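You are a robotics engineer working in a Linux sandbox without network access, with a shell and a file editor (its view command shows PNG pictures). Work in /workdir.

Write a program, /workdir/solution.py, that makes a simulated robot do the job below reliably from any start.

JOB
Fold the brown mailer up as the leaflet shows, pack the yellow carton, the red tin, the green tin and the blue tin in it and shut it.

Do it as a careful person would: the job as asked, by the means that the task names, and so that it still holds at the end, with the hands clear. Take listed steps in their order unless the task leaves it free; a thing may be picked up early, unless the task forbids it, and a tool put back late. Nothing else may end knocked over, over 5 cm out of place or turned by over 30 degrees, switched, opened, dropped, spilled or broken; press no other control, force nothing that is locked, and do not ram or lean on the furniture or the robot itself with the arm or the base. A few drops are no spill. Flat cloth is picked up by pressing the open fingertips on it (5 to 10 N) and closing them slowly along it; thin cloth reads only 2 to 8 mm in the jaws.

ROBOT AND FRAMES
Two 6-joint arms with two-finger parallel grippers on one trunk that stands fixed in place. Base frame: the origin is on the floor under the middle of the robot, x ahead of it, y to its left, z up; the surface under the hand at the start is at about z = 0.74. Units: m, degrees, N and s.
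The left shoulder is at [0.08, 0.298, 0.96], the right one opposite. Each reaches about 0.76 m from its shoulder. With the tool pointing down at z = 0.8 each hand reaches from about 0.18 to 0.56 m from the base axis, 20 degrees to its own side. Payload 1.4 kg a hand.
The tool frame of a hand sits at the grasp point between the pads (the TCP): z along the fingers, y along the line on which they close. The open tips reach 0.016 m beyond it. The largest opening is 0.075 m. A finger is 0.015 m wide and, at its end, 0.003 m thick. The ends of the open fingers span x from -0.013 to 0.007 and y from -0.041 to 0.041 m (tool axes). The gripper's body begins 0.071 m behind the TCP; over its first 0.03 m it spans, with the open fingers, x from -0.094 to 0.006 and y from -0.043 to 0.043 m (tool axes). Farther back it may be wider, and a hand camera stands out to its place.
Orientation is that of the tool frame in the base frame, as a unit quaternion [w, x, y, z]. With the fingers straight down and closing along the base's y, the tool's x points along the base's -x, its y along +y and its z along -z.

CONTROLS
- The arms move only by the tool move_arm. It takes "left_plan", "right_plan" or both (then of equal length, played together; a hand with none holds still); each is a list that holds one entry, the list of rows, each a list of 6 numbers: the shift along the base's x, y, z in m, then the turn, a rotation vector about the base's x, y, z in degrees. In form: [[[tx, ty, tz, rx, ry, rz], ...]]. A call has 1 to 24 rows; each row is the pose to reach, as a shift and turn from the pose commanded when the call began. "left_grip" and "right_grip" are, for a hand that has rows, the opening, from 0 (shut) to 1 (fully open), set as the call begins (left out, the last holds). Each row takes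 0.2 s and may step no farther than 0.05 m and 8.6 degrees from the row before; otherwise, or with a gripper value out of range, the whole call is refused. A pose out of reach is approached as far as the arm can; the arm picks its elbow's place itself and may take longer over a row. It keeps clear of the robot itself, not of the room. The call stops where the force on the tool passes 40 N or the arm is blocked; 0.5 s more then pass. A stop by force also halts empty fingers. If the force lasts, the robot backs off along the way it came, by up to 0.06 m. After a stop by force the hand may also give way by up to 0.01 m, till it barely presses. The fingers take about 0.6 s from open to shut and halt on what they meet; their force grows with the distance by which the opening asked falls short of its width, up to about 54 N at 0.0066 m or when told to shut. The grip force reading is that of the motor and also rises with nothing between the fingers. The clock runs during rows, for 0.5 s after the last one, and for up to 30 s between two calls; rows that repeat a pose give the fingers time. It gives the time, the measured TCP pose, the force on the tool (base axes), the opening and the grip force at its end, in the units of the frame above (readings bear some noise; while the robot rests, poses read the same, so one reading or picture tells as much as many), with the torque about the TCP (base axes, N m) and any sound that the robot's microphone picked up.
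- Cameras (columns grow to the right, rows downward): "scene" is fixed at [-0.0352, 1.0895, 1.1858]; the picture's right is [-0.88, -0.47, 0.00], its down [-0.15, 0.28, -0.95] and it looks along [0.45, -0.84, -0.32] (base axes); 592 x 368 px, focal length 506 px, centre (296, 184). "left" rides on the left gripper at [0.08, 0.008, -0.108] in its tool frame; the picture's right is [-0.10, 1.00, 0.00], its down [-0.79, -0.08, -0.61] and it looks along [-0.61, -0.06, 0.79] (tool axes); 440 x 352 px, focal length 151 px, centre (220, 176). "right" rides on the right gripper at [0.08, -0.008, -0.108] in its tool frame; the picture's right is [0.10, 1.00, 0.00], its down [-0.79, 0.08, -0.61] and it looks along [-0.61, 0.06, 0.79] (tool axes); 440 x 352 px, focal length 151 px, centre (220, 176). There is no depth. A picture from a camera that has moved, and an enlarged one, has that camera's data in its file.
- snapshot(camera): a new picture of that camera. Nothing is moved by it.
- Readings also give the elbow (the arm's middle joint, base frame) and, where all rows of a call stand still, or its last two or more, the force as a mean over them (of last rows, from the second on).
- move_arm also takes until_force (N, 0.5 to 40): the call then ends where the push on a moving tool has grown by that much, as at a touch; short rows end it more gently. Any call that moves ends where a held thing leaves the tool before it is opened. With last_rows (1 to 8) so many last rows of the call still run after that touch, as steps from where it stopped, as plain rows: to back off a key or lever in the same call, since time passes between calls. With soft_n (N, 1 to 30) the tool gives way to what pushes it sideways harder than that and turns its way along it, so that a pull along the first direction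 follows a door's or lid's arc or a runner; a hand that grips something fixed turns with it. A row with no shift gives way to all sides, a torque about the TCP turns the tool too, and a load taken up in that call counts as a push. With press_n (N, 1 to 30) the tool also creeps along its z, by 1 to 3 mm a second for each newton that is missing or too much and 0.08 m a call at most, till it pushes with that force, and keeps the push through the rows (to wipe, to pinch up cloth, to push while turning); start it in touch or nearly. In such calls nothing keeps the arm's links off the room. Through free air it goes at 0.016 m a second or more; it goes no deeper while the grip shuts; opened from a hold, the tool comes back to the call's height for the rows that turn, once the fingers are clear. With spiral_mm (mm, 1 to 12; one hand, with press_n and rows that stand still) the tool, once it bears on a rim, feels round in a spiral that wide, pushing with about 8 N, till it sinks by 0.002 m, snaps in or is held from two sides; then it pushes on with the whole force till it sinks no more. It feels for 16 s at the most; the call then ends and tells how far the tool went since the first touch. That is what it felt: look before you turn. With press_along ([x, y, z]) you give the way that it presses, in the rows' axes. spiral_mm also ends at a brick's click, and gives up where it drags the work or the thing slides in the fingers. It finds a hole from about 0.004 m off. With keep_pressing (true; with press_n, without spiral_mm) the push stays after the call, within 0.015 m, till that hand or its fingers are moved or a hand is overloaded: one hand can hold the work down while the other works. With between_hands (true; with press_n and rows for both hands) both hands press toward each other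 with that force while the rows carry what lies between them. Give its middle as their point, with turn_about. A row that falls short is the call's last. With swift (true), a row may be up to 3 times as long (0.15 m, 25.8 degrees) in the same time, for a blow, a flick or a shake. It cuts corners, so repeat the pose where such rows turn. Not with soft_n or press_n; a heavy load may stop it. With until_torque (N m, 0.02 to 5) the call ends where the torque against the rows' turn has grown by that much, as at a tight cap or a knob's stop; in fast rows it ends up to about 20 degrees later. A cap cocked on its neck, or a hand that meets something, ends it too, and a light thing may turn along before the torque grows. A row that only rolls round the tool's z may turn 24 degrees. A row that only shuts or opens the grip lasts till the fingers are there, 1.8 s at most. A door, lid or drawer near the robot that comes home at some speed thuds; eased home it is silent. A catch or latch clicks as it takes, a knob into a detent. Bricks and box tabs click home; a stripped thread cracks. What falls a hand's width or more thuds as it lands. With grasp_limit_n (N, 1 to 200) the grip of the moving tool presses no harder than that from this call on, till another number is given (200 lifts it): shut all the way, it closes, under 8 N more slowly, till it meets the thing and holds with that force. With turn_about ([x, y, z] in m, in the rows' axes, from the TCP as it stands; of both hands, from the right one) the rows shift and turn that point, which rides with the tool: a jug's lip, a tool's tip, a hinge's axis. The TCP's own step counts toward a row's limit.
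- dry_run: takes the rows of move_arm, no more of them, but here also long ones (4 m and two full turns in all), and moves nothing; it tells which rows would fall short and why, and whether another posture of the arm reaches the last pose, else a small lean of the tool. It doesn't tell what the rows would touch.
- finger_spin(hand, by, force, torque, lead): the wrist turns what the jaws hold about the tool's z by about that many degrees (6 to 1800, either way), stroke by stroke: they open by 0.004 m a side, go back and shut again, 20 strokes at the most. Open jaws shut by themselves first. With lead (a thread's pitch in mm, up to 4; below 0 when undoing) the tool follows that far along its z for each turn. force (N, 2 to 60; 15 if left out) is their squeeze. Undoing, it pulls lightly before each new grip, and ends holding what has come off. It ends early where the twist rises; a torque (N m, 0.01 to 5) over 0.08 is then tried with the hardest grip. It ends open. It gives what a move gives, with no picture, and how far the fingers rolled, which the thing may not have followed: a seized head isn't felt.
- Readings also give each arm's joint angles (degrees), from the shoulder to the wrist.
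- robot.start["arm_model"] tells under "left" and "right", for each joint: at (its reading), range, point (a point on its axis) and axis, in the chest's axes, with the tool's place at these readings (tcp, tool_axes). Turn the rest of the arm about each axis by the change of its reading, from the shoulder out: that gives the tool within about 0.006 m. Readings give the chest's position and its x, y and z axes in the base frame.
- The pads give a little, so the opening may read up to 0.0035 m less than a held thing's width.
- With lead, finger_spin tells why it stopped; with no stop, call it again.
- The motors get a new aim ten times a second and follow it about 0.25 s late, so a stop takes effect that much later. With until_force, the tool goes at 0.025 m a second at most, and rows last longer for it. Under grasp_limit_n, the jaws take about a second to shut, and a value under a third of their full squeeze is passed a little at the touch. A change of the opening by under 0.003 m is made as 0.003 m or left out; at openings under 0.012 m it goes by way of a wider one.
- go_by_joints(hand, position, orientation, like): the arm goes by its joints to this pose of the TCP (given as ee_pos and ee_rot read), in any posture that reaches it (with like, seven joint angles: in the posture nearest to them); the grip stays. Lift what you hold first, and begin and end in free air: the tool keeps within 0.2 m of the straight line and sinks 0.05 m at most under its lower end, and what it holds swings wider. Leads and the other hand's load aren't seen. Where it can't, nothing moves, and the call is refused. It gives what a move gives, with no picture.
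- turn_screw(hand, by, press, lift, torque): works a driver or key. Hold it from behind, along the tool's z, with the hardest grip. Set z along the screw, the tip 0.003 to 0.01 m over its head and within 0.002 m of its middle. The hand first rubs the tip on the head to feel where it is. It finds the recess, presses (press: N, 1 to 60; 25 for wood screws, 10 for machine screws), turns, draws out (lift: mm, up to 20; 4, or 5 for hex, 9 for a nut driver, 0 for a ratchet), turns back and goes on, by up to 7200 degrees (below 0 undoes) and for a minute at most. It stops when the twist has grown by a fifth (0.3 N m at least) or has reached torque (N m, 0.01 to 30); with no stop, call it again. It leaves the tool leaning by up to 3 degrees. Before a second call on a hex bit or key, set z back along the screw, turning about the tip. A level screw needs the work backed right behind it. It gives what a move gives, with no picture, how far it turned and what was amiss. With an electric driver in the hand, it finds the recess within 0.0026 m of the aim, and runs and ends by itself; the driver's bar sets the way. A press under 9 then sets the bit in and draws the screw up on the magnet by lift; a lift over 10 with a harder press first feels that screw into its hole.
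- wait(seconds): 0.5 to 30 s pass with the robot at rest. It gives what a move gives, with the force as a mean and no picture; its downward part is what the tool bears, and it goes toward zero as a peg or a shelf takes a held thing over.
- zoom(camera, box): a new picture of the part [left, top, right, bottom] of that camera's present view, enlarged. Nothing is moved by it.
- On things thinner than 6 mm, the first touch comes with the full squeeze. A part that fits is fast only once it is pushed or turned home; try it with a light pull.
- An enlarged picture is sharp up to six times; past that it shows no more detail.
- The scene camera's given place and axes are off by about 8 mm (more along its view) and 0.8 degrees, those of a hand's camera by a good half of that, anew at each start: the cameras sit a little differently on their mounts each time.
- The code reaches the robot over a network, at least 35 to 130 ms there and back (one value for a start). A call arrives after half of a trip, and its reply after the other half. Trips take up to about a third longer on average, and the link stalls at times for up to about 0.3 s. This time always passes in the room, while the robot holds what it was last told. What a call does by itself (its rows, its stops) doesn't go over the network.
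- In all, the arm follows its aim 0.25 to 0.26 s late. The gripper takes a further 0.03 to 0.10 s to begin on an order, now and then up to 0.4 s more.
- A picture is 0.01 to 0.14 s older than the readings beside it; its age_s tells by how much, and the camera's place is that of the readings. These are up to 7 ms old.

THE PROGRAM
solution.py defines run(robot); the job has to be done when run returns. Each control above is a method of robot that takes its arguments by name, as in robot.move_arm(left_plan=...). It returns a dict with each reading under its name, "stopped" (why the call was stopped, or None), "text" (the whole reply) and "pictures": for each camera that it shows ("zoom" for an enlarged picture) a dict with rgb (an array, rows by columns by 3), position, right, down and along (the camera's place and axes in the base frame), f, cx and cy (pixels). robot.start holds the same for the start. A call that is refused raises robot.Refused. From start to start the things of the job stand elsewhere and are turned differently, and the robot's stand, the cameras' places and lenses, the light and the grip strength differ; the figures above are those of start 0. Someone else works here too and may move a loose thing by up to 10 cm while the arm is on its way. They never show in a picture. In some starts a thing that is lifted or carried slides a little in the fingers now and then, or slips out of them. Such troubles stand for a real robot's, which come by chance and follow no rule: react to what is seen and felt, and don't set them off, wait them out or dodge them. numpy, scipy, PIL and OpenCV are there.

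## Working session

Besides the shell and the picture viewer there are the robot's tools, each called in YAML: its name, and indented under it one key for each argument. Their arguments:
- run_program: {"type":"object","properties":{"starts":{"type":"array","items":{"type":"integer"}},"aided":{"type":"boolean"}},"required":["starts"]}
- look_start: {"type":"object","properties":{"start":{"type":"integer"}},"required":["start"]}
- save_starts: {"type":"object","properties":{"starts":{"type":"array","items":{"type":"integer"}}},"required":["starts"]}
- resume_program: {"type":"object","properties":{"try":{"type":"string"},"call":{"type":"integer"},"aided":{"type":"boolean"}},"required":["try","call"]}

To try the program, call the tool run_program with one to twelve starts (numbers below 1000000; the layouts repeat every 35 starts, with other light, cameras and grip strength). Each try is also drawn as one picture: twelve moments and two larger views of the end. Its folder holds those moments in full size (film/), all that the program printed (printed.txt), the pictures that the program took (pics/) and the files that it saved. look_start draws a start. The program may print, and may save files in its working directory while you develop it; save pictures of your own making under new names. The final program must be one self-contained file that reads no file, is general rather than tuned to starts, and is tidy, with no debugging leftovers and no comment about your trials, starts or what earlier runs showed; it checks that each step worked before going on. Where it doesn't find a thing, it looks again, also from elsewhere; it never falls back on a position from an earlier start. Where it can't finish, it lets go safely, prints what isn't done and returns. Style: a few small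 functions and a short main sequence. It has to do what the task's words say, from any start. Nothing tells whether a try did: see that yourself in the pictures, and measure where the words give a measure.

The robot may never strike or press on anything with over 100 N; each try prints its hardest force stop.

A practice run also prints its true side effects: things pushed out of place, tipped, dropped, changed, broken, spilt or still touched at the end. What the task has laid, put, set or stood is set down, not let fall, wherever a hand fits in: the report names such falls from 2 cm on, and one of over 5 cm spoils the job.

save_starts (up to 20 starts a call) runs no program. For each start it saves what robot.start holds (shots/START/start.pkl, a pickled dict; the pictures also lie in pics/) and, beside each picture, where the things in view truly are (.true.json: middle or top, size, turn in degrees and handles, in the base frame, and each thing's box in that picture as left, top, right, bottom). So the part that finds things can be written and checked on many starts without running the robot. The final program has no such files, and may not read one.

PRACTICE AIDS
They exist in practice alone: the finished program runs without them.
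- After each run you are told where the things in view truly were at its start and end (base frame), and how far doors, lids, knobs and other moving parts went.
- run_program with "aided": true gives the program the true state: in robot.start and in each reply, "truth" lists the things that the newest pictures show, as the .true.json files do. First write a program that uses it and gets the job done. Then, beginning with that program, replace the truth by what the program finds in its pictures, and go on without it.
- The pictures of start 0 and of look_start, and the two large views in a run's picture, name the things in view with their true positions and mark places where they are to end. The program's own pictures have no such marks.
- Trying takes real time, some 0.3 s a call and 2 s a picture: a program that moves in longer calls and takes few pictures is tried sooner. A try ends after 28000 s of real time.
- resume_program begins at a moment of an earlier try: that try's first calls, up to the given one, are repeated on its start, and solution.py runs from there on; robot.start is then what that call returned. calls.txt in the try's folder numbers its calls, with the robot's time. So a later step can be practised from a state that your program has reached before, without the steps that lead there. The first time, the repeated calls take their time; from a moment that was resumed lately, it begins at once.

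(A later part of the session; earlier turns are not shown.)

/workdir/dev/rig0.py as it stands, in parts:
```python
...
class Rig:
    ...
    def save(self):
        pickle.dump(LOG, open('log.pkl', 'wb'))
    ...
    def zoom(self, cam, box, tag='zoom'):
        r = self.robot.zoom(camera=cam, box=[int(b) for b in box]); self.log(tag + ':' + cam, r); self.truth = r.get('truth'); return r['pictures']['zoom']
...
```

```bash
cd /workdir; cat src/50_cell.py src/70_strokes.py
```

```text
# ---------------------------------------------------------------- both arms in the room

class Cell:
    """The robot and what it knows of the table."""

    def __init__(self, robot):
        self.robot = robot
        self.arms = {name: Arm(name, robot.start) for name in SIDE}
        self.scene = View(robot.start['pictures']['scene'], doubt=(8, 0.8))
        self.mailer, self.leaflet, self.table, self.items = None, None, (0, 1), {}
        self.loose, self.locked, self.clicks, self.variety = set(), set(), 0, 0
        self.random = np.random.default_rng(0)

    def other(self, arm):
        return self.arms[OTHER[arm.name]]

    def borne(self, points, margin=0.01):
        return (points[..., 0] > self.table[0] + margin) & (points[..., 0] < self.table[1] - margin)

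    def room_at(self, points):
        """Distance from the points to the robot's plate and post, the wall and the leaflet."""
        x, y, z = np.moveaxis(apply(inv(self.leaflet), points), -1, 0)
        face = (z * LEAFLET_LEAN - x * LEAFLET_HEIGHT) / np.hypot(LEAFLET_LEAN, LEAFLET_HEIGHT)
        return np.min([box_distance(points, (-0.08, -0.44, 0.8), (0.16, 0.44, 0.86)) - 0.02,
                       box_distance(points, (-0.08, -0.03, 0.8), (-0.01, 0.03, 2)) - 0.02, self.table[1] - points[..., 0],
                       np.max([face, -y, y - LEAFLET_WIDTH, z - LEAFLET_HEIGHT], 0) - 0.005], 0)

    def fixed_gaps(self, balls):
        """Least gap of each posture to the room and the goods."""
        centres, radii = balls
        gaps = self.room_at(centres)
        for item in self.items.values():
            gaps = np.minimum(gaps, item.distance(centres))
        return (gaps - radii).min(-1)

    def gaps(self, arm, q, gap=None):
        """Least gap of each posture to anything, the table, the mailer and the other arm included."""
        centres, radii = balls = arm.balls(q, gap)
        other = self.other(arm)
        gaps = np.minimum(centres[..., 2] - TABLE, self.mailer.clearance(centres)) - radii
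        return np.min([gaps.min(-1), self.fixed_gaps(balls), 2 * camera_room(q),
                       ball_gaps(coarse(balls), coarse(other.balls(other.q))) - 0.01], 0)

    def play(self, postures, grip=None, **options):
        """Send each arm's postures as rows. Tells whether all of them ran."""
        arms = list(postures)
        rows = np.stack([arm.commands(postures[arm]) for arm in arms], 1)
        steps = in_steps([[arm.command for arm in arms], *rows], 0.048, 8.3)
        if grip is not None:
            options |= {arm.name + '_grip': min(grip / FULL_GAP, 1) for arm in arms}
        for part in np.split(steps, range(24, len(steps), 24)):
            plans = {arm.name + '_plan': [[offset(arm.command, row).tolist() for row in part[:, i]]] for i, arm in enumerate(arms)}
            reply = self.robot.move_arm(**plans, **options)
            self.clicks += str(reply.get('heard')).count('click')
            for arm in self.arms.values():
                arm.read(reply)
            short = [arm for arm in self.arms.values() if reply['stopped'] or f'{arm.name} hand out of reach' in reply['text']]
            for arm, last in zip(arms, part[-1]):
                arm.command, arm.goal = last, postures[arm][-1]
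            for arm in short:
                arm.command = arm.reading
                if arm in arms or not arm.push.any():
                    arm.slacken()
            for arm in short:
                if arm.push.any():
                    self.play({arm: np.array([arm.goal] * 2)})
            if any(word in (reply['stopped'] or '') for word in ('limit', 'blocked')):
                raise Failed('a hand bumped into something')
            if short:
                return False
        return True

    def follow_both(self, ways, pace=0.008, rest=0, **options):
        """Move tools through true poses on straight lines, by pace a row."""
        rows = in_steps([[arm.aim for arm in ways], *zip(*ways.values())], pace, min(pace * 800, 7))
        rows = np.concatenate([rows] + [rows[-1:]] * rest)
        return self.play({arm: arm.joints_for(rows[:, i]) for i, arm in enumerate(ways)}, **options)

    def follow(self, arm, tools, **options):
        return self.follow_both({arm: tools}, **options)

    def make_up(self, arm, ways=1, most=1.0):
        """Lead the soft joints by what they stay behind their aim, in these ways. Returns how far that is (m)."""
        miss = offset(arm.tool, arm.aim) * ways
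        arm.lead = arm.lead + arm.joints_for(shifted(arm.tool, miss)) - arm.q
        arm.lead = arm.lead / max(np.abs(arm.lead / MOST_LEAD).max() / most, 1)
        return np.linalg.norm(miss[:3])

    def settle(self, arm, within=0.001):
        for _ in range(3):
            if distance(arm.aim, arm.tool)[0] < within:
                break
            self.make_up(arm, most=0.6)
            self.follow(arm, [arm.aim], rest=1)

    def shove(self, arm, tools, most=1.0, lag=0.03, **options):
        """Follow poses against a springy load, which may hold the tool back by the lag at most."""
        for tool in tools:
            if not self.follow(arm, [tool], **options):
                self.follow(arm, [tool], **options)
            if self.make_up(arm, most=most) > lag:
                raise Failed('the card does not give way')

    def route(self, arm, goal, gap=None, room=0.02):
        """Postures that lead to the goal posture clear of everything, or None."""
        start = arm.q
        near = np.minimum(self.gaps(arm, np.array([start, goal]), gap) - 0.002, room)

        def line(a, b):
            return np.linspace(a, b, int(np.abs(b - a).max() / 1.5) + 2)

        def free(a, b):
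            q = line(a, b)
            need = np.min([near[i] + 0.001 * np.abs(q - end).max(1) for i, end in enumerate((start, goal))], 0)
            return all((self.gaps(arm, q[i::3], gap) >= np.minimum(need[i::3], room)).all() for i in range(min(3, len(q))))

        above = [arm.joints_for(moved(arm.tool_at(q), rise * Z)) for rise in (0.035, 0.07) for q in (start, goal)]
        corners = search_route(start, goal, free, above, self.random)
        return corners and np.vstack([line(a, b)[1:] for a, b in zip(corners, corners[1:])])

    def travel(self, arm, tool, grip=None):
        """Bring the tool to a true pose through free air."""
        goal = arm.joints_for(tool)
        for _ in range(3):
            joints = self.route(arm, goal, None if grip is None else max(grip, arm.gap))
            if joints is None:
                break
            arm.slacken()
            arrived = self.play({arm: np.vstack([joints[2::3], goal, goal])}, grip)
            if not within(arm.command, arm.reading, 0.008, 2.2):
                arm.command = arm.reading
            elif arrived:
                return
        raise Failed(f'the {arm.name} hand finds no free way')

    def park(self, arm):
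        """Bring a hand out of the other one's way."""
        if not within(arm.tool, arm.parked, 0.02, 5):
            self.travel(arm, arm.parked)

    def look_at(self, arm, points, eye):
        """Bring a hand's camera about to this place, with as many of these points in view as may be."""
        turns = self.random.uniform([-130, -45, -45], [130, 30, 45], (8000, 3))
        R, eyes = Rotation.from_euler('zyx', turns, degrees=True).as_matrix() @ DOWN, self.random.normal(eye, 0.035, (8000, 3))
        tools = pose(eyes - R @ arm.eye[:3, 3], R)
        joints, (right, down, ahead, _) = arm.joints_for(tools), np.moveaxis(inv(tools @ arm.eye) @ np.insert(points, 3, 1, 1).T, 1, 0)
        seen = (np.abs(right) < 1.3 * ahead) & (down > -1.05 * ahead) & (down < -0.12 * ahead)
        cost = 30 * np.linalg.norm(eyes - eye, axis=1) + 0.01 * np.linalg.norm(joints - arm.q, axis=1) - 10 * seen.mean(1)
        best = np.argsort(cost)[joint_room(joints)[np.argsort(cost)] > 8][:400]
        best = best[self.gaps(arm, joints[best]) > 0.03][:40]
        if len(best):
            hidden = [(self.mailer.hits(eyes[i], points) < 0.95).any(1).mean() for i in best]
            self.travel(arm, tools[best[np.argmin(cost[best] + 10 * np.array(hidden))]])

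    def scene_view(self):
        """An enlarged picture of the mailer from the scene camera."""
        box = self.scene.box_round(self.mailer.point('back', 0, 0, 0) + 0.05 * Z, 0.7)
        return View(self.robot.zoom(camera='scene', box=box)['pictures']['zoom'], self.scene.camera, (0.3, 0.03))

    def look(self, spans=()):
        """Learn the mailer's place and loose creases anew, some of them within these spans. Tells whether it is all as it seems."""
        views = [self.view(arm) for arm in self.arms.values()] + [self.scene_view()]
        seen = fit_mailer(views, match_silhouette(views, self.mailer, dict(spans)), {name: 5 if name in spans else 3 for name in self.loose})
        if table_share(views, seen) > 0.06:
            return False
        self.mailer = seen
        for name, (arm, view) in itertools.product(self.items, zip(self.arms.values(), views)):
            item, miss = find_item(view, name)
            if miss < 0.007 and distance(item.place, self.items[name].place)[0] > 0.025:
                self.spot(arm, view, name)
        return True

    def spot(self, arm, view, name):
        """Learn an item's place from a hand's view, enlarged round it. Tells whether it is there."""
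        item, miss = find_item(view, name)
        if miss < 0.025:
            item, miss = find_item(self.view(arm, view.box_round(item.place[:3, 3] + 0.01 * Z, 0.18)), name)
        if miss < 0.0035:
            self.items[name] = item
        return miss < 0.0035

    def inspect(self, spans=()):
        """Look the mailer over from both sides; where it is not as expected, from other places too."""
        self.loose |= set(spans)
        for height in (0.3, 0.36, 0.26):
            for arm in sorted(self.arms.values(), key=lambda arm: -arm.tip[2]):
                self.look_at(arm, self.mailer.rim()[::25], self.mailer.place[:3, 3] + [0.04 * arm.side - 0.05, 0.28 * arm.side, height])
            if self.look(spans):
                return
            spans = {name: (-30, 120) for name in HINGES if name in self.loose}
        raise Failed('the mailer is not as it should be')

    def view(self, arm, box=None, doubt=(2, 0.3)):
        if box is None:
            return View(self.robot.snapshot(camera=arm.name)['pictures'][arm.name], arm.camera, doubt)
        return View(self.robot.zoom(camera=arm.name, box=[int(b) for b in box])['pictures']['zoom'], arm.camera, doubt)


def search_route(start, goal, free, hints, random):
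    """Corners of a free way between two postures: two trees grow, to the hints and then at random, till they meet."""
    if free(start, goal):
        return [start, goal]
    trees = [[[start]], [[goal]]]
    for turn in range(600):
        grown, facing = trees[turn % 2], trees[1 - turn % 2]
        aim = start + random.random() * (goal - start) + random.normal(0, 1, 6) * [25, 25, 25, 25, 20, 30]
        aim = np.clip(aim - [0, 15, 0, 0, 0, 0], JOINT_RANGE[:, 0] + [5, 5, 8, 5, 20, 5], JOINT_RANGE[:, 1] - 5)
        branch = min(grown, key=lambda way: np.linalg.norm(way[-1] - aim))
        step = branch[-1] + (aim - branch[-1]) * min(1, random.choice([8, 25, 50]) / np.linalg.norm(aim - branch[-1]))
        if turn < len(hints) and joint_room(hints[turn]) > 3:
            branch, step = grown[-1], hints[turn]
        if not free(branch[-1], step):
            continue
        grown.append(branch + [step])
        meeting = min(facing, key=lambda way: np.linalg.norm(way[-1] - step))
        if free(step, meeting[-1]):
            corners = (grown[-1] + meeting[::-1])[::1 - 2 * (turn % 2)]
            short = [0]
            while short[-1] < len(corners) - 1:
                short.append(next(j for j in range(len(corners) - 1, short[-1], -1)
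                                  if j == short[-1] + 1 or free(corners[short[-1]], corners[j])))
            return [corners[i] for i in short]
    return None


# ---------------------------------------------------------------- planning strokes

def touch(R, point, normal, tip=TIP):
    """Tool poses that lay the fingertips on a surface at this point; the normal points to the fingers' side."""
    return pose(point + (np.abs(normal @ R) @ TIP_HALF)[..., None] * normal - R @ tip, R)


def choices(*families):
    """Every mix of some families of values, with its cost; a family maps values to costs."""
    for mix in itertools.product(*[family.items() for family in families]):
        yield *[value for value, _ in mix], sum(cost for _, cost in mix)


def near(best, step, count, cost):
    """A family of values round the best one, which cost more with each step."""
    return {best + i * step: abs(i) * cost for i in range(-count, count + 1)}


class Stroke:
    """A way of one tool, with the shape that the mailer has at each of its poses."""

    def __init__(self, arm, tools, shapes, gaps, score):
        self.arm, self.tools, self.shapes, self.gaps, self.score = arm, tools, shapes, gaps, score
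        self.place = shapes[0].place

    def balls(self):
        balls = [coarse(self.arm.balls(q, gap)) for q, gap in zip(self.arm.joints_for(self.tools), self.gaps)]
        return [np.concatenate(part) for part in zip(*balls)]

    def follow(self, mailer):
        """Go along with a small shift of the mailer."""
        if not within(self.place, mailer.place, 0.01, 4):
            raise Failed('the mailer keeps moving')
        self.tools, self.place = mailer.place @ inv(self.place) @ self.tools, mailer.place


def rank(cell, arm, ways, shapes, gap=0, touched=(), ignored=(), beside=None, count=1, depth=0.03):
    """The best of these ways (pairs of cost and poses): within reach, with room all round, and cheap.

    The last `depth` of the fingers may meet the touched panels. beside holds balls to keep clear of.
    """
    if not ways:
        return []
    cost, tools = (np.array(column) for column in zip(*ways))
    joints, gap = arm.joints_for(tools), np.broadcast_to(gap, len(shapes))
    reach = joint_room(joints).min(1) - np.maximum(np.abs(np.diff(joints, axis=1)).max((1, 2), initial=0) - 90, 0)
    cost = cost + np.maximum(15 - reach, 0) * 0.5 + cell.random.uniform(0, cell.variety, len(cost))
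    order, strokes = [i for i in np.argsort(cost, kind='stable') if reach[i] > 3], []
    others = [name for name in PANELS if name not in touched and name not in ignored]
    for first in range(0, len(order), 40):
        keep = np.array(order[first:first + 40])
        if len(strokes) >= count and strokes[count - 1].score > 12 - cost[keep[0]]:
            break
        room = np.full(len(keep), 0.012)
        for step in np.argsort(np.arange(len(shapes)) % 3, kind='stable'):
            centres, radii = balls = arm.balls(joints[keep, step], gap[step])
            back = np.r_[np.tile(TIP[2] - FINGER[:, 2], 2), np.ones(len(radii) - 2 * len(FINGER))]
            gaps = [cell.fixed_gaps(balls), (centres[..., 2] - TABLE - radii)[:, back > 0.03].min(1) * 2,
                    (shapes[step].clearance(centres[:, back > depth], touched) - radii[back > depth]).min(1),
                    (shapes[step].clearance(centres, others) - radii).min(1)]
            if beside is not None:
                gaps.append((ball_gaps(coarse(balls), beside) - 0.014) / 2)
            room = np.min([room] + gaps, 0)
            keep, room = keep[room > 0], room[room > 0]
            if not len(keep):
                break
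        strokes += [Stroke(arm, tools[i], shapes, gap, left * 1000 - cost[i]) for i, left in zip(keep, room)]
        strokes.sort(key=lambda stroke: -stroke.score)
    return strokes[:count]


def chain(cell, arm, steps, shapes, **rules):
    """The best ways that take one of the poses of each step (pairs of cost and pose), with little change and room between them."""
    chains, totals, last = [[]], np.zeros(1), None
    for ways, shape in zip(steps, shapes):
        options = rank(cell, arm, [(cost, [tool]) for cost, tool in ways], [shape], count=len(ways), **rules)
        if not options:
            return []
        joints, scores = arm.joints_for(np.array([option.tools[0] for option in options])), [option.score for option in options]
        changes = np.zeros((len(joints), 1, 6)) if last is None else last - joints[:, None]
        table = totals + np.array(scores)[:, None] - np.abs(changes).max(-1) / 5 - 1000 * (np.abs(changes).max(-1) > 28)
        rows, best = np.arange(len(table))[:, None], np.argsort(-table, 1)[:, :3]
        centres, radii = arm.balls(joints[:, None] + changes[rows, best] / 2, 0)
        table = table[rows, best] - 1000 * (shape.clearance(centres[:, :, radii > 0.012]) < radii[radii > 0.012]).any(-1)
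        chains = [chains[i] + [option] for i, option in zip(best[rows[:, 0], table.argmax(1)], options)]
        totals, last = table.max(1), joints
    return [Stroke(arm, np.array([step.tools[0] for step in chains[i]]), shapes, chains[i][0].gaps.repeat(len(shapes)),
                   min(step.score for step in chains[i])) for i in np.argsort(-totals)[:3] if totals[i] > -500]


def flat_panels(shapes):
    return [name for name in PANELS if all(shape.frames[name][2, 2] > 0.995 for shape in shapes)]


def side_turn(arm, lean, pitch):
    """The hand leaning to its own side of the mailer, and pitched toward the robot, with the jaws across the side wall."""
    return rot(Y, -pitch) @ leaning(lean, arm.side * 90, 90 - 90 * arm.side)


def side_choices():
    return choices(near(0, 0.0125, 2, 1.5), {0: 0, 7: 1, 14: 2, 21: 3.5, 28: 5})


# ---------------------------------------------------------------- holding and sliding the mailer

def approach(cell, stroke, way=None):
    """Come to just short of a stroke's first pose, along the fingers or this way, and see that the mailer is still there."""
    arm, way = stroke.arm, -stroke.tools[0][:3, 2] if way is None else way
    stops = moved(stroke.tools[0], np.array([[0.012], [0.02], [0.03]]) * way)
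    joints = arm.joints_for(stops)
    free = (joint_room(joints) > 0) & (cell.fixed_gaps(arm.balls(joints)) > 0)
    cell.travel(arm, stops[free[1:].sum()], stroke.gaps[0])
    if not cell.other(arm).push.any() and not cell.look():
        raise Failed('the mailer is not where it was')
    stroke.follow(cell.mailer)
    cell.follow(arm, [moved(stroke.tools[0], 0.008 * way)], rest=1)
    cell.settle(arm)


def press_down(cell, arm, tool, force):
    """From just above, press the fingertips down at this pose. Returns how much higher they rest."""
    arm.push = -2 * Z
    cell.follow(arm, [moved(tool, -0.001 * Z)], pace=0.004, rest=1)
    arm.push = -7 * Z
    cell.follow(arm, [tool], rest=1)
    higher = arm.tip[2] - apply(tool, TIP)[2]
    for share in (0.6, 1):
        arm.push = -max(share * force, 7) * Z
        cell.follow(arm, [moved(tool, higher * Z)], rest=1)
    return higher


def let_go(cell, arm, way, gap=None):
    """Stop pushing, open to this gap, and draw the hand away."""
    arm.slacken()
    if gap is not None:
        cell.follow(arm, [arm.aim], grip=gap, rest=3, grasp_limit_n=200)
    cell.follow(arm, [arm.aim, moved(arm.aim, way)], pace=0.015)


def withdraw(cell, arm):
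    let_go(cell, arm, -0.05 * arm.tool[:3, 2], min(arm.gap + 0.02, FULL_GAP) if arm.gap > 0.001 else None)


class Press:
    """A hold with the open fingertips on the flat card, at some mix of these places; the first ones are the best."""

    def __init__(self, us, vs):
        self.spots = {(u, v): 100 * (abs(u - us[0]) + abs(v - vs[0])) for u in us for v in vs}

    def ways(self, cell, arm, shapes, beside):
        turns, flat = list(choices(near(0, 15, 12, 0), near(0, 12, 3, 1.5))), flat_panels(shapes)
        R, costs = np.array([rot(Z, spin) @ rot(Y, pitch) @ DOWN for spin, pitch, _ in turns]), np.array([cost for *_, cost in turns])
        place, back, holds = shapes[0].place, pose(-np.r_[np.zeros(len(shapes)), 0.04, 0.08][:, None] * Z), []
        for gap in (FULL_GAP, 0.045):
            ways = []
            for (u, v), extra in self.spots.items():
                tips = [u, v, 0] + np.array([1, -1])[:, None, None] * R[:, :, 1] * (gap / 2 + 0.002)
                borne = np.any([(PANELS[name].beyond(tips) < -0.005).all(0) for name in flat], 0) & cell.borne(apply(place, tips)).all(0)
                ways += [(cost + extra + 70 * (FULL_GAP - gap), place @ tool @ back)
                         for cost, tool in zip(costs[borne], touch(R[borne], np.array([u, v, CARD]), Z))]
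            holds += rank(cell, arm, ways, shapes + shapes[:1] * 2, gap, flat, beside=beside, depth=0.02)
        return holds

    def take(self, cell, hold):
        approach(cell, hold, Z)
        press_down(cell, hold.arm, hold.tools[0], 23)

    def leave(self, cell, arm):
        let_go(cell, arm, -0.08 * arm.tool[:3, 2])


class Pinch:
    """A hold with a finished side wall, or else the front wall, between the jaws."""

    def ways(self, cell, arm, shapes, beside=None):
        grips = [(cost, side_turn(arm, 0, pitch), (along, arm.side * 0.0998, 0.014)) for along, pitch, cost in side_choices()]
        grips += [(cost + 5, rot(X, -arm.side * tilt) @ rot(Z, spin) @ DOWN, (-0.0645, arm.side * along, 0.028 + abs(tilt) / 5000))
                  for along, tilt, spin, cost in choices(near(0.035, 0.015, 2, 0.5), near(10, 10, 4, 0.5), {90: 0, -90: 0})]
        shapes = shapes[:1] + shapes + shapes[-1:]
        places = np.array([shape.frames['back'] for shape in shapes]) @ inv(Mailer(np.eye(4), {'back': 90}).frames['back'])
        places = moved(places, np.r_[0.061, [0] * (len(shapes) - 2), 0.061][:, None] * Z)
        return rank(cell, arm, [(cost, places @ touch(R, np.array(point), Z)) for cost, R, point in grips], shapes, 0.026,
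                    ignored=[arm.name + ' back ear'], beside=beside)

    def take(self, cell, hold):
        approach(cell, hold, Z)
        arm, astride = hold.arm, hold.tools[1:2]
        cell.follow(arm, astride, rest=1)
        cell.settle(arm)
        cell.follow(arm, astride, grip=0, rest=4, grasp_limit_n=50)
        arm.push = -12 * Z
        cell.follow(arm, hold.tools[2:3], pace=0.003, rest=1)
        cell.mailer = cell.mailer.folded({'back': 90})
        cell.look()

    def leave(self, cell, arm):
        let_go(cell, arm, 0.075 * Z, 0.03)


class EarPress:
    """A hold with an open fingertip on top of each ear of a side: closing them draws both end walls upright."""

    def ways(self, cell, arm, shapes, beside=None):
        mailer, ears = shapes[0], [f'{arm.name} {end} ear' for end in ('front', 'back')]
        tops = apply(inv(mailer.place), [mailer.point(name, sign * 0.029, 0.034) for name, sign in zip(ears, (-1, 1))])
        spot, rises = [tops[:, 0].mean() / 2, tops[:, 1].mean(), tops[:, 2].max()], np.r_[np.zeros(len(shapes)), 0.04][:, None] * Z
        ways = [(cost, moved(mailer.place @ touch(rot(Z, spin) @ rot(Y, pitch) @ rot(X, roll) @ DOWN, np.array(spot), Z), rises))
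                for spin, pitch, roll, cost in choices({90: 0, -90: 0}, near(0, 7, 3, 1.5), near(0, 3, 1, 3))]
        return rank(cell, arm, ways, shapes + shapes[:1], FULL_GAP, ears, beside=beside, depth=0.02)

    def take(self, cell, hold):
        approach(cell, hold, Z)
        arm = hold.arm
        press_down(cell, arm, hold.tools[0], 12)
        for gap, force in ((0.058, 16), (0.042, 20)):
            arm.push = -force * Z
            cell.follow(arm, [moved(arm.aim, -0.002 * Z)], grip=gap, rest=5, grasp_limit_n=8)

    def leave(self, cell, arm):
        let_go(cell, arm, 0.04 * Z)
        cell.follow(arm, [arm.aim], grip=FULL_GAP, grasp_limit_n=200)


def drag_ways(cell, shapes):
    """A way for each hand to draw the blank through these shapes with its fingertips on a side panel."""
    strokes = []
    for arm in cell.arms.values():
        ways = [(cost, [shape.place @ touch(leaning(lean, toward, spin), np.array([u, v * arm.side, CARD]), Z) for shape in shapes])
                for u, v, lean, toward, spin, cost in choices(near(0, 0.04, 1, 2), near(0.135, 0.06, 1, 2), {0: 0, 15: 3},
                                                              near(0, 90, 2, 0), near(0, 30, 5, 0))]
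        ways = [(cost, tools) for cost, tools in ways if cell.borne(np.array(tools)[:, :3, 3]).all()]
        strokes += rank(cell, arm, ways, shapes, touched=flat_panels(shapes), beside=strokes[0].balls() if strokes else None, depth=0.02)
    return strokes * (len(strokes) == 2)


def drag(cell, strokes):
    cell.park(strokes[1].arm)
    for stroke in strokes:
        cell.travel(stroke.arm, moved(stroke.tools[0], 0.03 * Z), 0)
    for stroke in strokes:
        approach(cell, stroke, Z)
        stroke.tools = moved(stroke.tools, press_down(cell, stroke.arm, stroke.tools[0], 9) * Z)
    for stroke in strokes:
        way = unit(apply(stroke.tools[-1], TIP) - apply(stroke.tools[-3], TIP))
        stroke.arm.push, stroke.tools[-1] = -9 * Z + 3 * way, moved(stroke.tools[-1], 0.004 * way)
    for steps in ([1, 2], [3, 4], [5, 6], [6]):
        cell.follow_both({stroke.arm: stroke.tools[steps] for stroke in strokes})
        for stroke in strokes:
            cell.make_up(stroke.arm, [1, 1, 0, 1, 1, 1])
    for arm in cell.arms.values():
        arm.slacken()
    cell.follow_both({arm: [arm.aim, moved(arm.aim, 0.05 * Z)] for arm in cell.arms.values()}, pace=0.015)


def pull_ways(cell, shapes):
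    """The best way for a hand to draw the box through these shapes by a wall."""
    return sorted([way for arm in cell.arms.values() for way in Pinch().ways(cell, arm, shapes[:1] + shapes)], key=lambda way: way.score)[-1:]


def pull(cell, strokes):
    hold, = strokes
    cell.park(cell.other(hold.arm))
    Pinch().take(cell, hold)
    hold.arm.push = -3 * Z
    cell.follow(hold.arm, hold.tools[3:-1], rest=1)
    Pinch().leave(cell, hold.arm)
```

```bash
cd /workdir; cat src/20_mailer.py; cat dev/e1.py; cat dev/res.py; cat dev/harness.py; ls dev
```

```text
# ---------------------------------------------------------------- the mailer as a tree of hinged panels

CARD = 0.0028


class Panel:
    """A convex piece of the flat blank (mm; x runs from front to lid, y to the left), hinged along its first edge."""

    def __init__(self, parent, outline, creases=(0,), mirror=(1, 1)):
        self.parent, self.creases = parent, creases
        self.outline = np.c_[np.array(outline) * mirror / 1000, np.full(len(outline), CARD / 2)]
        self.edges = np.roll(self.outline, -1, 0) - self.outline
        normals = unit(np.cross(self.edges, Z))
        self.normals = normals * np.sign(dot(normals, self.outline - self.outline.mean(0)))[:, None]
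        self.hinge = self.outline[:2].mean(0)
        self.out = -self.normals[0]
        self.axis = np.cross(self.out, Z)

    def beyond(self, points):
        """How far points of the flat blank lie outside the outline (negative within)."""
        return (points @ self.normals.T - dot(self.normals, self.outline)).max(-1)


def blank():
    wall = [(64, -100), (64, 100), (128.6, 100), (128.6, -100)]
    ear = [(127.3, 100), (66.8, 100), (67.5, 157), (70, 160.3), (111.5, 160.3), (125.5, 134)]
    tuck = [(253.3, -88), (253.3, 88), (296, 88), (308.5, 82.5), (313.8, 70), (313.8, -70), (308.5, -82.5), (296, -88)]
    wing = [(248.7, 91.6), (130.5, 91.6), (140, 114.6), (160, 133.6), (185, 148.4), (229, 148.4)]
    panels = {
        'base': Panel(None, [(-64, -103.2), (-64, 103.2), (64, 103.2), (64, -103.2)], (0, 1, 2, 3)),
        'front': Panel('base', wall, (0, 1, 3), (-1, 1)),
        'back': Panel('base', wall, (0, 1, 2, 3)),
        'lid': Panel('back', [(128.6, -91.6), (128.6, 91.6), (253.3, 91.6), (253.3, -91.6)], (0, 1, 2, 3)),
        'tuck': Panel('lid', tuck)}
    for name, s in SIDE.items():
        panels.update({
            name + ' front ear': Panel('front', ear, mirror=(-1, s)),
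            name + ' back ear': Panel('back', ear, mirror=(1, s)),
            name + ' wing': Panel('lid', wing, mirror=(1, s)),
            name + ' outer': Panel('base', [(-65.3, 103.2), (65.3, 103.2), (65.3, 168.3), (-65.3, 168.3)], (0, 2), (1, s)),
            name + ' top': Panel(name + ' outer', [(-62, 168.3), (62, 168.3), (62, 175.2), (-62, 175.2)], (0, 2), (1, s)),
            name + ' inner': Panel(name + ' top', [(-61.7, 175.2), (61.7, 175.2), (58.8, 238.5), (-58.8, 238.5)],
                                   mirror=(1, s))})
    return panels


PANELS = blank()
HINGES = list(PANELS)[1:]


def lineage(name):
    return [name] + lineage(PANELS[name].parent) if name != 'base' else []


class Mailer:
    """Where the mailer stands and how far each crease is folded (degrees)."""

    def __init__(self, place, angles=None):
        self.place = place
        self.angles = dict.fromkeys(HINGES, 0.0) | (angles or {})
        self.frames = {'base': place}
        for name in HINGES:
            panel = PANELS[name]
            self.frames[name] = self.frames[panel.parent] @ turn_about(panel.hinge, panel.axis, self.angles[name])

    def folded(self, angles):
        return Mailer(self.place, self.angles | angles)

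    def at(self, place):
        return Mailer(place, self.angles)

    def slid(self, goal, count):
        return [self.at(blend(self.place, goal, share)) for share in np.linspace(0, 1, count)]

    def rim(self):
        frames = np.array(list(self.frames.values()))[EDGE_PANEL]
        return (frames[:, :3, :3] @ EDGE_POINT[..., None])[..., 0] + frames[:, :3, 3]

    def point(self, name, along, out, above=0.0):
        """A point of a panel: along its hinge, out from it, and above its inner face."""
        panel = PANELS[name]
        return apply(self.frames[name], panel.hinge + along * np.abs(panel.axis) + out * panel.out + above * Z)

    def way(self, name, vector):
        return self.frames[name][:3, :3] @ vector

    def clearance(self, points, names=PANELS):
        """Distance from the points to the nearest of these panels."""
        least = np.full(points.shape[:-1], np.inf)
        for name in names:
            local = apply(inv(self.frames[name]), points)
            least = np.minimum(least, np.hypot(np.maximum(PANELS[name].beyond(local), 0), local[..., 2] - CARD / 2))
        return least - CARD / 2

    def hits(self, eye, points):
        """For each panel, where rays from the eye meet it: 1 at the given points, infinite for a miss."""
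        shares = []
        for name, panel in PANELS.items():
            back = inv(self.frames[name])
            start, ray = apply(back, eye), (points - eye) @ back[:3, :3].T
            share = (CARD / 2 - start[2]) / (ray[:, 2] + 1e-12)
            shares.append(np.where((share > 0) & (panel.beyond(start + share[:, None] * ray) < 0), share, np.inf))
        return np.array(shares).T


def edge_samples():
    """Points along all panel edges: panel number, place, outward normal, and whether the edge is a crease."""
    rows = []
    for number, panel in enumerate(PANELS.values()):
        for i, (start, edge, normal) in enumerate(zip(panel.outline, panel.edges, panel.normals)):
            length = np.linalg.norm(edge)
            for step in np.arange(0.004, length - 0.003, 0.004):
                p = start + edge * step / length
                notch, tab = p[0] < -0.128 and abs(p[1]) < 0.013, abs(p[1]) > 0.238 and 0.019 < abs(p[0]) < 0.05
                if not notch and not tab:
                    rows.append((number, p, normal, i in panel.creases))
    return [np.array(column) for column in zip(*rows)]


EDGE_PANEL, EDGE_POINT, EDGE_NORMAL, EDGE_CREASE = edge_samples()
CARRIES = np.array([[hinge in lineage(name) for hinge in HINGES] for name in PANELS])
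PEEK, PEEK_FOLLOW = ('shut_lid',), ()
def raise_side(cell, stroke):
    approach(cell, stroke, Z)
    arm, tools = stroke.arm, stroke.tools
    cell.follow(arm, tools[[0, 0, 1]], pace=0.006); peek(cell, 'entry', arm.tip, 0.25)
    for a, b in zip(tools[1:5], tools[2:6]):
        for s in (0.33, 0.67, 1):
            cell.shove(arm, [blend(a, b, s)], 0.6, rest=1); peek(cell, f'tip {apply(inv(cell.mailer.place), arm.tip) * 1000}', arm.tip, 0.25)
    raise Failed('enough')
def experiment(spy):
    cell = resume(spy)
    if spy.n == 751:
        f = step('raise the left side'); f.play = raise_side; once(cell, f)
    else:
        once(cell, step('shut the lid'))
def resume(spy):
    import glob
    for p in sorted(glob.glob('/workdir/dev/points/*.pkl')):
        key, path = pickle.load(open(p, 'rb')); pic = list(spy.start['pictures'].values())[0]
        if np.allclose(key, [*pic['position'], pic['f'], pic['cx'], pic['cy']], atol=1e-4):
            cell = restore(spy, path); print('== resumed', path); return cell
    raise Exception('no point')
def tail(n=3):
    NOTES.flush(); BRIEF.clear()
def step(what): return [f for f in END_WALLS + SIDE_WALLS + FLAPS + LID if f.what == what][0]
def once(cell, fold):
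    plan = fold.plan(cell)
    if plan is None: print('   !!! no plan', fold.what); return False
    return fold.do(cell, *plan[1:])


import pickle, time, traceback, os, sys
np.set_printoptions(precision=1, suppress=True, linewidth=200)
LOG = []
T0 = time.time()
say, NOTES, BRIEF = print, open('notes.txt', 'w'), []
def print(*a, flush=True):
    line = ' '.join(map(str, a)); NOTES.write(line + '\n'); NOTES.flush()
    if '!!!' in line or line.startswith(('Stopped', 'Traceback', '   STOP', 'The ')): BRIEF.append(line.strip()[:(1500 if 'Trace' in line else 90)])
TRUE_NAMES = {'front wall': 'front', 'back wall': 'back', 'lid': 'lid'}
for _s in SIDE:
    TRUE_NAMES.update({_s + ' front ear': _s + ' front ear', _s + ' back ear': _s + ' back ear', _s + ' lid wing': _s + ' wing',
                       _s + ' outer wall': _s + ' outer', _s + ' wall top': _s + ' top', _s + ' inner wall': _s + ' inner'})
def short(n): return ''.join(w[0] for w in n.split()).upper() if ' ' in n else n
def true_angles(truth):
    return {TRUE_NAMES.get(t['name'][13:], 'tuck'): t['now'] for t in truth or [] if 'now' in t}
def xyyaw(T): return np.array([T[0, 3] * 1000, T[1, 3] * 1000, angle(T[1, 0], T[0, 0])])
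def fmt(a, least=1.5): return ' '.join(f'{short(k)}={v:.0f}' for k, v in a.items() if abs(v) > least)
def true_place(truth):
    m = [t for t in truth or [] if t['name'] == 'brown mailer']
    return (np.array([m[0]['centre'][0] * 1000, m[0]['centre'][1] * 1000, (m[0]['yaw'] + 270) % 360 - 180, m[0]['centre'][2] * 1000, m[0]['tilt']])) if m else None
def callers(n=3, skip=2):
    f = sys._getframe(skip); names = []
    while f and len(names) < n:
        if f.f_code.co_name not in ('follow', 'follow_both', 'play', 'call') and not f.f_code.co_name.startswith(('<', '_')): names.append(f.f_code.co_name)
        f = f.f_back
    return '<'.join(names)
class Spy:
    def __init__(self, robot):
        self._r, self.start, self.Refused, self.n, self.cell, self.truth, self.waited = robot, robot.start, robot.Refused, 0, None, None, 0
    def __getattr__(self, name):
        def call(**kw):
            t = time.time(); r = getattr(self._r, name)(**kw); self.n += 1; self.waited += time.time() - t
            if r.get('pictures'): self.truth = r.get('truth')
            c = self.cell
            for line in r['text'].split('\n'):
                if any(w in line for w in ('click', 'thud', 'crack', 'sound', 'heard')): print('   SOUND', self.n, line, callers())
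                if 'out of reach' in line and not r['stopped']: print('   REACH', self.n, line[:170], callers())
            if r['stopped']: print('   STOP', self.n, r['stopped'][:130], callers())
            e = dict(n=self.n, name=name, kw=kw, r={k: v for k, v in r.items() if k not in ('pictures', 'text')})
            if c is not None and r.get('pictures') and c.mailer is not None:
                e['pic'] = [{k: v for k, v in p.items() if k != 'rgb'} for p in r['pictures'].values()][0]
                e['cams'] = {h: a.camera for h, a in c.arms.items()} | {'scene': c.scene.camera}
                e['mailer'] = (c.mailer.place, dict(c.mailer.angles)); e['q'] = {h: a.q for h, a in c.arms.items()}
            LOG.append(e)
            return r
        return call
def state_of(cell):
    scene = {k: v for k, v in cell.scene.__dict__.items() if k not in ('rgb', 'warmth', 'tone')}; scene['card'] = scene['card'].astype(np.int8)
    return dict(arms={h: dict(a.__dict__) for h, a in cell.arms.items()}, n=cell.robot.n, mailer=(cell.mailer.place, cell.mailer.angles),
                scene=scene, items={k: dict(v.__dict__) for k, v in cell.items.items()},
                rest={k: v for k, v in cell.__dict__.items() if k not in ('robot', 'arms', 'scene', 'mailer', 'items')})
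def mark(cell, name):
    pickle.dump(state_of(cell), open(f'state_{cell.robot.n}.pkl', 'wb')); print(f'== {cell.robot.n} {name}  (real {time.time() - T0:.0f}, waited {cell.robot.waited:.0f})', flush=True)
def restore(spy, path):
    s = pickle.load(open(path, 'rb')); cell = Cell.__new__(Cell); cell.locked, cell.clicks = set(), 0; cell.__dict__.update(s['rest']); cell.robot = spy; spy.n = s['n']
    def make(cls, d):
        o = cls.__new__(cls); o.__dict__.update(d); return o
    cell.arms = {h: make(Arm, d) for h, d in s['arms'].items()}; cell.scene = make(View, s['scene']); cell.mailer = Mailer(*s['mailer'])
    cell.items = {k: make(Item, d) for k, d in s['items'].items()}; spy.cell = cell
    return cell
def recent_truth(k=3):
    t = {}
    for e in LOG[-k:]:
        if 'pic' in e: t.update({x['name']: x for x in e['r'].get('truth') or []})
    return list(t.values())
def peek(cell, tag, p=None, width=0.42):
    s = cell.scene; p = cell.mailer.place[:3, 3] + [0, 0, 0.05] if p is None else p
    u, v = s.project(p); w = s.f * width / apply(inv(s.camera), p)[2] / 2; h = w * 368 / 592
    u = np.clip(u, w, 592 - w); v = np.clip(v, h, 368 - h)
    cell.robot.zoom(camera='scene', box=[int(u - w), int(v - h), int(u + w), int(v + h)]); t = cell.robot.truth
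    print(f'   [{cell.robot.n}] {tag}: {true_place(t)} {fmt(true_angles(t))}')
def wrap(owner, name):
    def deco(f):
        old = getattr(owner, name) if owner else globals()[name]
        def _new(*a, **k): return f(old, *a, **k)
        setattr(owner, name, _new) if owner else globals().__setitem__(name, _new)
    return deco
@wrap(Cell, 'play')
def _(old, self, postures, grip=None, **o):
    try:
        return old(self, postures, grip, **o)
    finally:
        with open('trace.txt', 'a') as t:
            for a in postures:
                tip = apply(inv(self.mailer.place), a.tip) * 1000
                t.write(f'{self.robot.n} {a.name[0]} n{len(postures[a])} tip{tip} miss{offset(a.aim, a.tool)[:3] * 1000} F{a.force} gap {a.gap * 1000:.1f} lead{a.lead} {callers()}\n')
@wrap(Cell, '__init__')
def _(old, self, robot):
    old(self, robot); robot.cell = self
SHARE = [0]
@wrap(None, 'table_share')
def _(old, views, m):
    SHARE[0] = old(views, m)
    if SHARE[0] > 0.06: print(f'   poor fit {SHARE[0]:.3f}', xyyaw(m.place), fmt(m.angles))
    return SHARE[0]
@wrap(Cell, 'look')
def _(old, self, changes=()):
    was = {k: i.place for k, i in self.items.items()}
    v = old(self, changes)
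    for k, i in self.items.items():
        if i.place is not was[k]: print('   item seen elsewhere', k, xyyaw(was[k]), xyyaw(i.place))
    pass; M = self.mailer; t = recent_truth(); ta = true_angles(t); tp = true_place(t)
    ang = ' '.join(f'{short(k)}={a:.0f}' + (f'({ta[k]:.0f})' if k in ta else '') for k, a in M.angles.items()
                   if (k in (changes or {}) or k in ta and abs(a - ta[k]) > 3.5 or not ta and changes and k in self.loose))
    print(f'   [{self.robot.n}] {callers(2)} {xyyaw(M.place)} err {None if tp is None else xyyaw(M.place) - tp[:3]} n{getattr(M, "agree", 0)} s{SHARE[0]:.3f} {ang}')
    return v
@wrap(Fold, 'do')
def _(old, self, cell, s, h):
    mark(cell, f'{self.what} {s.arm.name} {s.score:.0f}' + (f'/{h.score:.0f}' if h else ''))
    ok = old(self, cell, s, h)
    if not ok or isinstance(self, Latch) and cell.clicks < 2: print('   !!! NOT DONE', self.what, cell.robot.n)
    return ok
@wrap(None, 'withdraw')
def _(old, cell, arm):
    print('   !!! withdraw', arm.name, repr(sys.exc_info()[1])); return old(cell, arm)
@wrap(None, 'bring')
def _(old, cell, goal):
    mark(cell, f'bring {xyyaw(goal)}'); return old(cell, goal)
@wrap(None, 'rehearse')
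def _(old, cell, folds, place):
    n = old(cell, folds, place)
    if n < len(folds): print('   rehearsal', xyyaw(place), 'fails at', folds[n].what)
    return n
@wrap(None, 'move_item')
def _(old, cell, name, targets, arrived):
    mark(cell, f'move {name} {xyyaw(cell.items[name].place)} -> {xyyaw(targets[0][1]) if targets else None}'); return old(cell, name, targets, arrived)
@wrap(None, 'back_off')
def _(old, cell):
    print('   !!! back_off', cell.robot.n, repr(sys.exc_info()[1])); return old(cell)
@wrap(None, 'not_packed')
def _(old, cell):
    m = old(cell); print('   !!! not packed' if m else '   all packed', m); return m
@wrap(None, 'plan_move')
def _(old, cell, name, targets):
    take, put = old(cell, name, targets); print(*((f'   plan {take.arm.name} {take.score:.0f} {put.score:.0f}', take.tools[0][:3, 2], put.tools[0][:3, 2]) if take else ['   !!! no plan'])); return take, put
@wrap(None, 'locate')
def _(old, cell, names, first=None):
    n = cell.robot.n; old(cell, names, first); t = {x['name']: x for x in recent_truth(cell.robot.n - n)}
    print(f'   [{cell.robot.n}] located', *[f'{k} {xyyaw(cell.items[k].place)}' + (f' err {(cell.items[k].place[:2, 3] - t[k]["centre"][:2]) * 1000} z {t[k]["centre"][2]:.3f} tilt {t[k].get("tilt")}' if k in t else '') for k in names])
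@wrap(None, 'lower')
def _(old, cell, arm, tool):
    ok = old(cell, arm, tool)
    if not ok: print('   !!! lower failed', cell.robot.n, offset(arm.tool, tool)[:3] * 1000)
    return ok
@wrap(None, 'learn_arms')
def _(old, cell):
    ok = old(cell); print('   learnt', ok, cell.robot.n, xyyaw(cell.mailer.place), *[f'\n     {a.errors} {(a.eye - a.mount)[:3, 3] * 1000}' for a in cell.arms.values()]); return ok
@wrap(None, 'eye_by_fingertips')
def _(old, cell, arm):
    e = old(cell, arm); print('   eye', arm.name, cell.robot.n, None if e is None else (e - arm.mount[:3, 3]) * 1000); return e
@wrap(None, 'calibrate')
def _(old, cell):
    old(cell); mark(cell, f'calibrated leaflet {xyyaw(cell.leaflet)} table {np.array(cell.table) * 1000}')
main = run
def run(robot):
    spy = Spy(robot)
    try:
        experiment(spy)
    except Exception:
        print(traceback.format_exc(limit=-6))
    finally:
        print(f'== end {spy.n} real {time.time() - T0:.0f} waited {spy.waited:.0f} cpu {time.process_time():.0f}')
        say(*BRIEF[-8:], f'end {spy.n} real {time.time() - T0:.0f} cpu {time.process_time():.0f}', sep='\n')
        pickle.dump(LOG, open('log.pkl', 'wb'))
an.py
ang.py
base.py
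brush.py
colors.py
colors2.py
crops.py
e1.py
e10.py
e11.py
e12.py
e13.py
e14.py
e15.py
e16.py
e17.py
e18.py
e2.py
e3.py
e4.py
e5.py
e6.py
e7.py
e8.py
e9.py
ed.py
feas.py
flat.py
foot.py
fr.py
fr2.py
full.py
harness.py
harness_old.py
last.sh
layouts.pkl
layouts.py
lib.py
mk.sh
peeky.py
pics.py
pk.py
plan_map.py
point.py
points
res.py
rig0.py
rolls.py
sheet.py
show.py
smoke.py
t.py
t10.py
t2.py
t3.py
t4.py
t5.py
t6.py
t7.py
t8.py
t9.py
tips.py
tr.py
```

```bash
cd /workdir; ls pics | head -30; ls runs | tail -30; ls runs/001*/pics 2>/dev/null | head -20; ls /tmp/*leaf* 2>/dev/null; ls runs | head
```

```text
077_start3
077_start5
077_start7
077_start8
078_start3
079_start8
080_start8
081_start8
082_start3
083_start8
084_start12
084_start2
084_start3
084_start5
084_start7
084_start8
085_start0
085_start1
085_start10
085_start11
085_start13
085_start14
085_start15
085_start16
085_start17
085_start4
085_start6
085_start9
086_start14
087_start16
002_start3
003_start3
004_start3
005_start5
006_start3
006_start5
007_start4
008_start14
009_start14
010_start14
```

View /workdir/runs/085_start16/pics/1314_left.png

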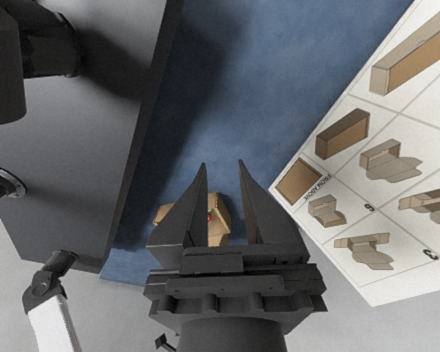

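```bash
cd /workdir; for d in runs/00[2-5]*; do echo $d; ls $d/pics | tr '\n' ' '; echo; done; ls /tmp/*.png | head -30
```

```text
runs/002_start3
000_left.json 000_left.png 000_right.json 000_right.png 000_scene.json 000_scene.png 001_zoom.json 001_zoom.png 002_zoom.json 002_zoom.png 003_zoom.json 003_zoom.png 004_zoom.json 004_zoom.png 005_zoom.json 005_zoom.png 006_zoom.json 006_zoom.png 007_zoom.json 007_zoom.png 008_zoom.json 008_zoom.png 009_zoom.json 009_zoom.png 010_zoom.json 010_zoom.png 
runs/003_start3
000_left.json 000_left.png 000_right.json 000_right.png 000_scene.json 000_scene.png 004_left.json 004_left.png 005_zoom.json 005_zoom.png 
runs/004_start3
000_left.json 000_left.png 000_right.json 000_right.png 000_scene.json 000_scene.png 004_zoom.json 004_zoom.png 006_zoom.json 006_zoom.png 009_zoom.json 009_zoom.png 011_zoom.json 011_zoom.png 015_zoom.json 015_zoom.png 017_zoom.json 017_zoom.png 018_left.json 018_left.png 022_left.json 022_left.png 023_zoom.json 023_zoom.png 024_zoom.json 024_zoom.png 025_zoom.json 025_zoom.png 027_left.json 027_left.png 028_zoom.json 028_zoom.png 029_zoom.json 029_zoom.png 030_zoom.json 030_zoom.png 
runs/005_start5
000_left.json 000_left.png 000_right.json 000_right.png 000_scene.json 000_scene.png 004_zoom.json 004_zoom.png 005_zoom.json 005_zoom.png 006_zoom.json 006_zoom.png 008_zoom.json 008_zoom.png 010_zoom.json 010_zoom.png 013_zoom.json 013_zoom.png 015_zoom.json 015_zoom.png 017_zoom.json 017_zoom.png 020_zoom.json 020_zoom.png 024_zoom.json 024_zoom.png 026_zoom.json 026_zoom.png 028_zoom.json 028_zoom.png 030_zoom.json 030_zoom.png 033_zoom.json 033_zoom.png 035_zoom.json 035_zoom.png 
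/tmp/a.png
/tmp/b.png
```

```bash
cd /workdir; python3 - <<'E'
from PIL import Image
import glob
fs=sorted(glob.glob('runs/002_start3/pics/*zoom.png'))+sorted(glob.glob('runs/003_start3/pics/00[45]*.png'))
W=400;H=260
im=Image.new('RGB',(W*4,H*3),'white')
for i,f in enumerate(fs[:12]):
    a=Image.open(f).convert('RGB'); a.thumbnail((W,H)); im.paste(a,((i%4)*W,(i//4)*H))
im.save('/tmp/a.png')
E
```

```text
(no output)
```

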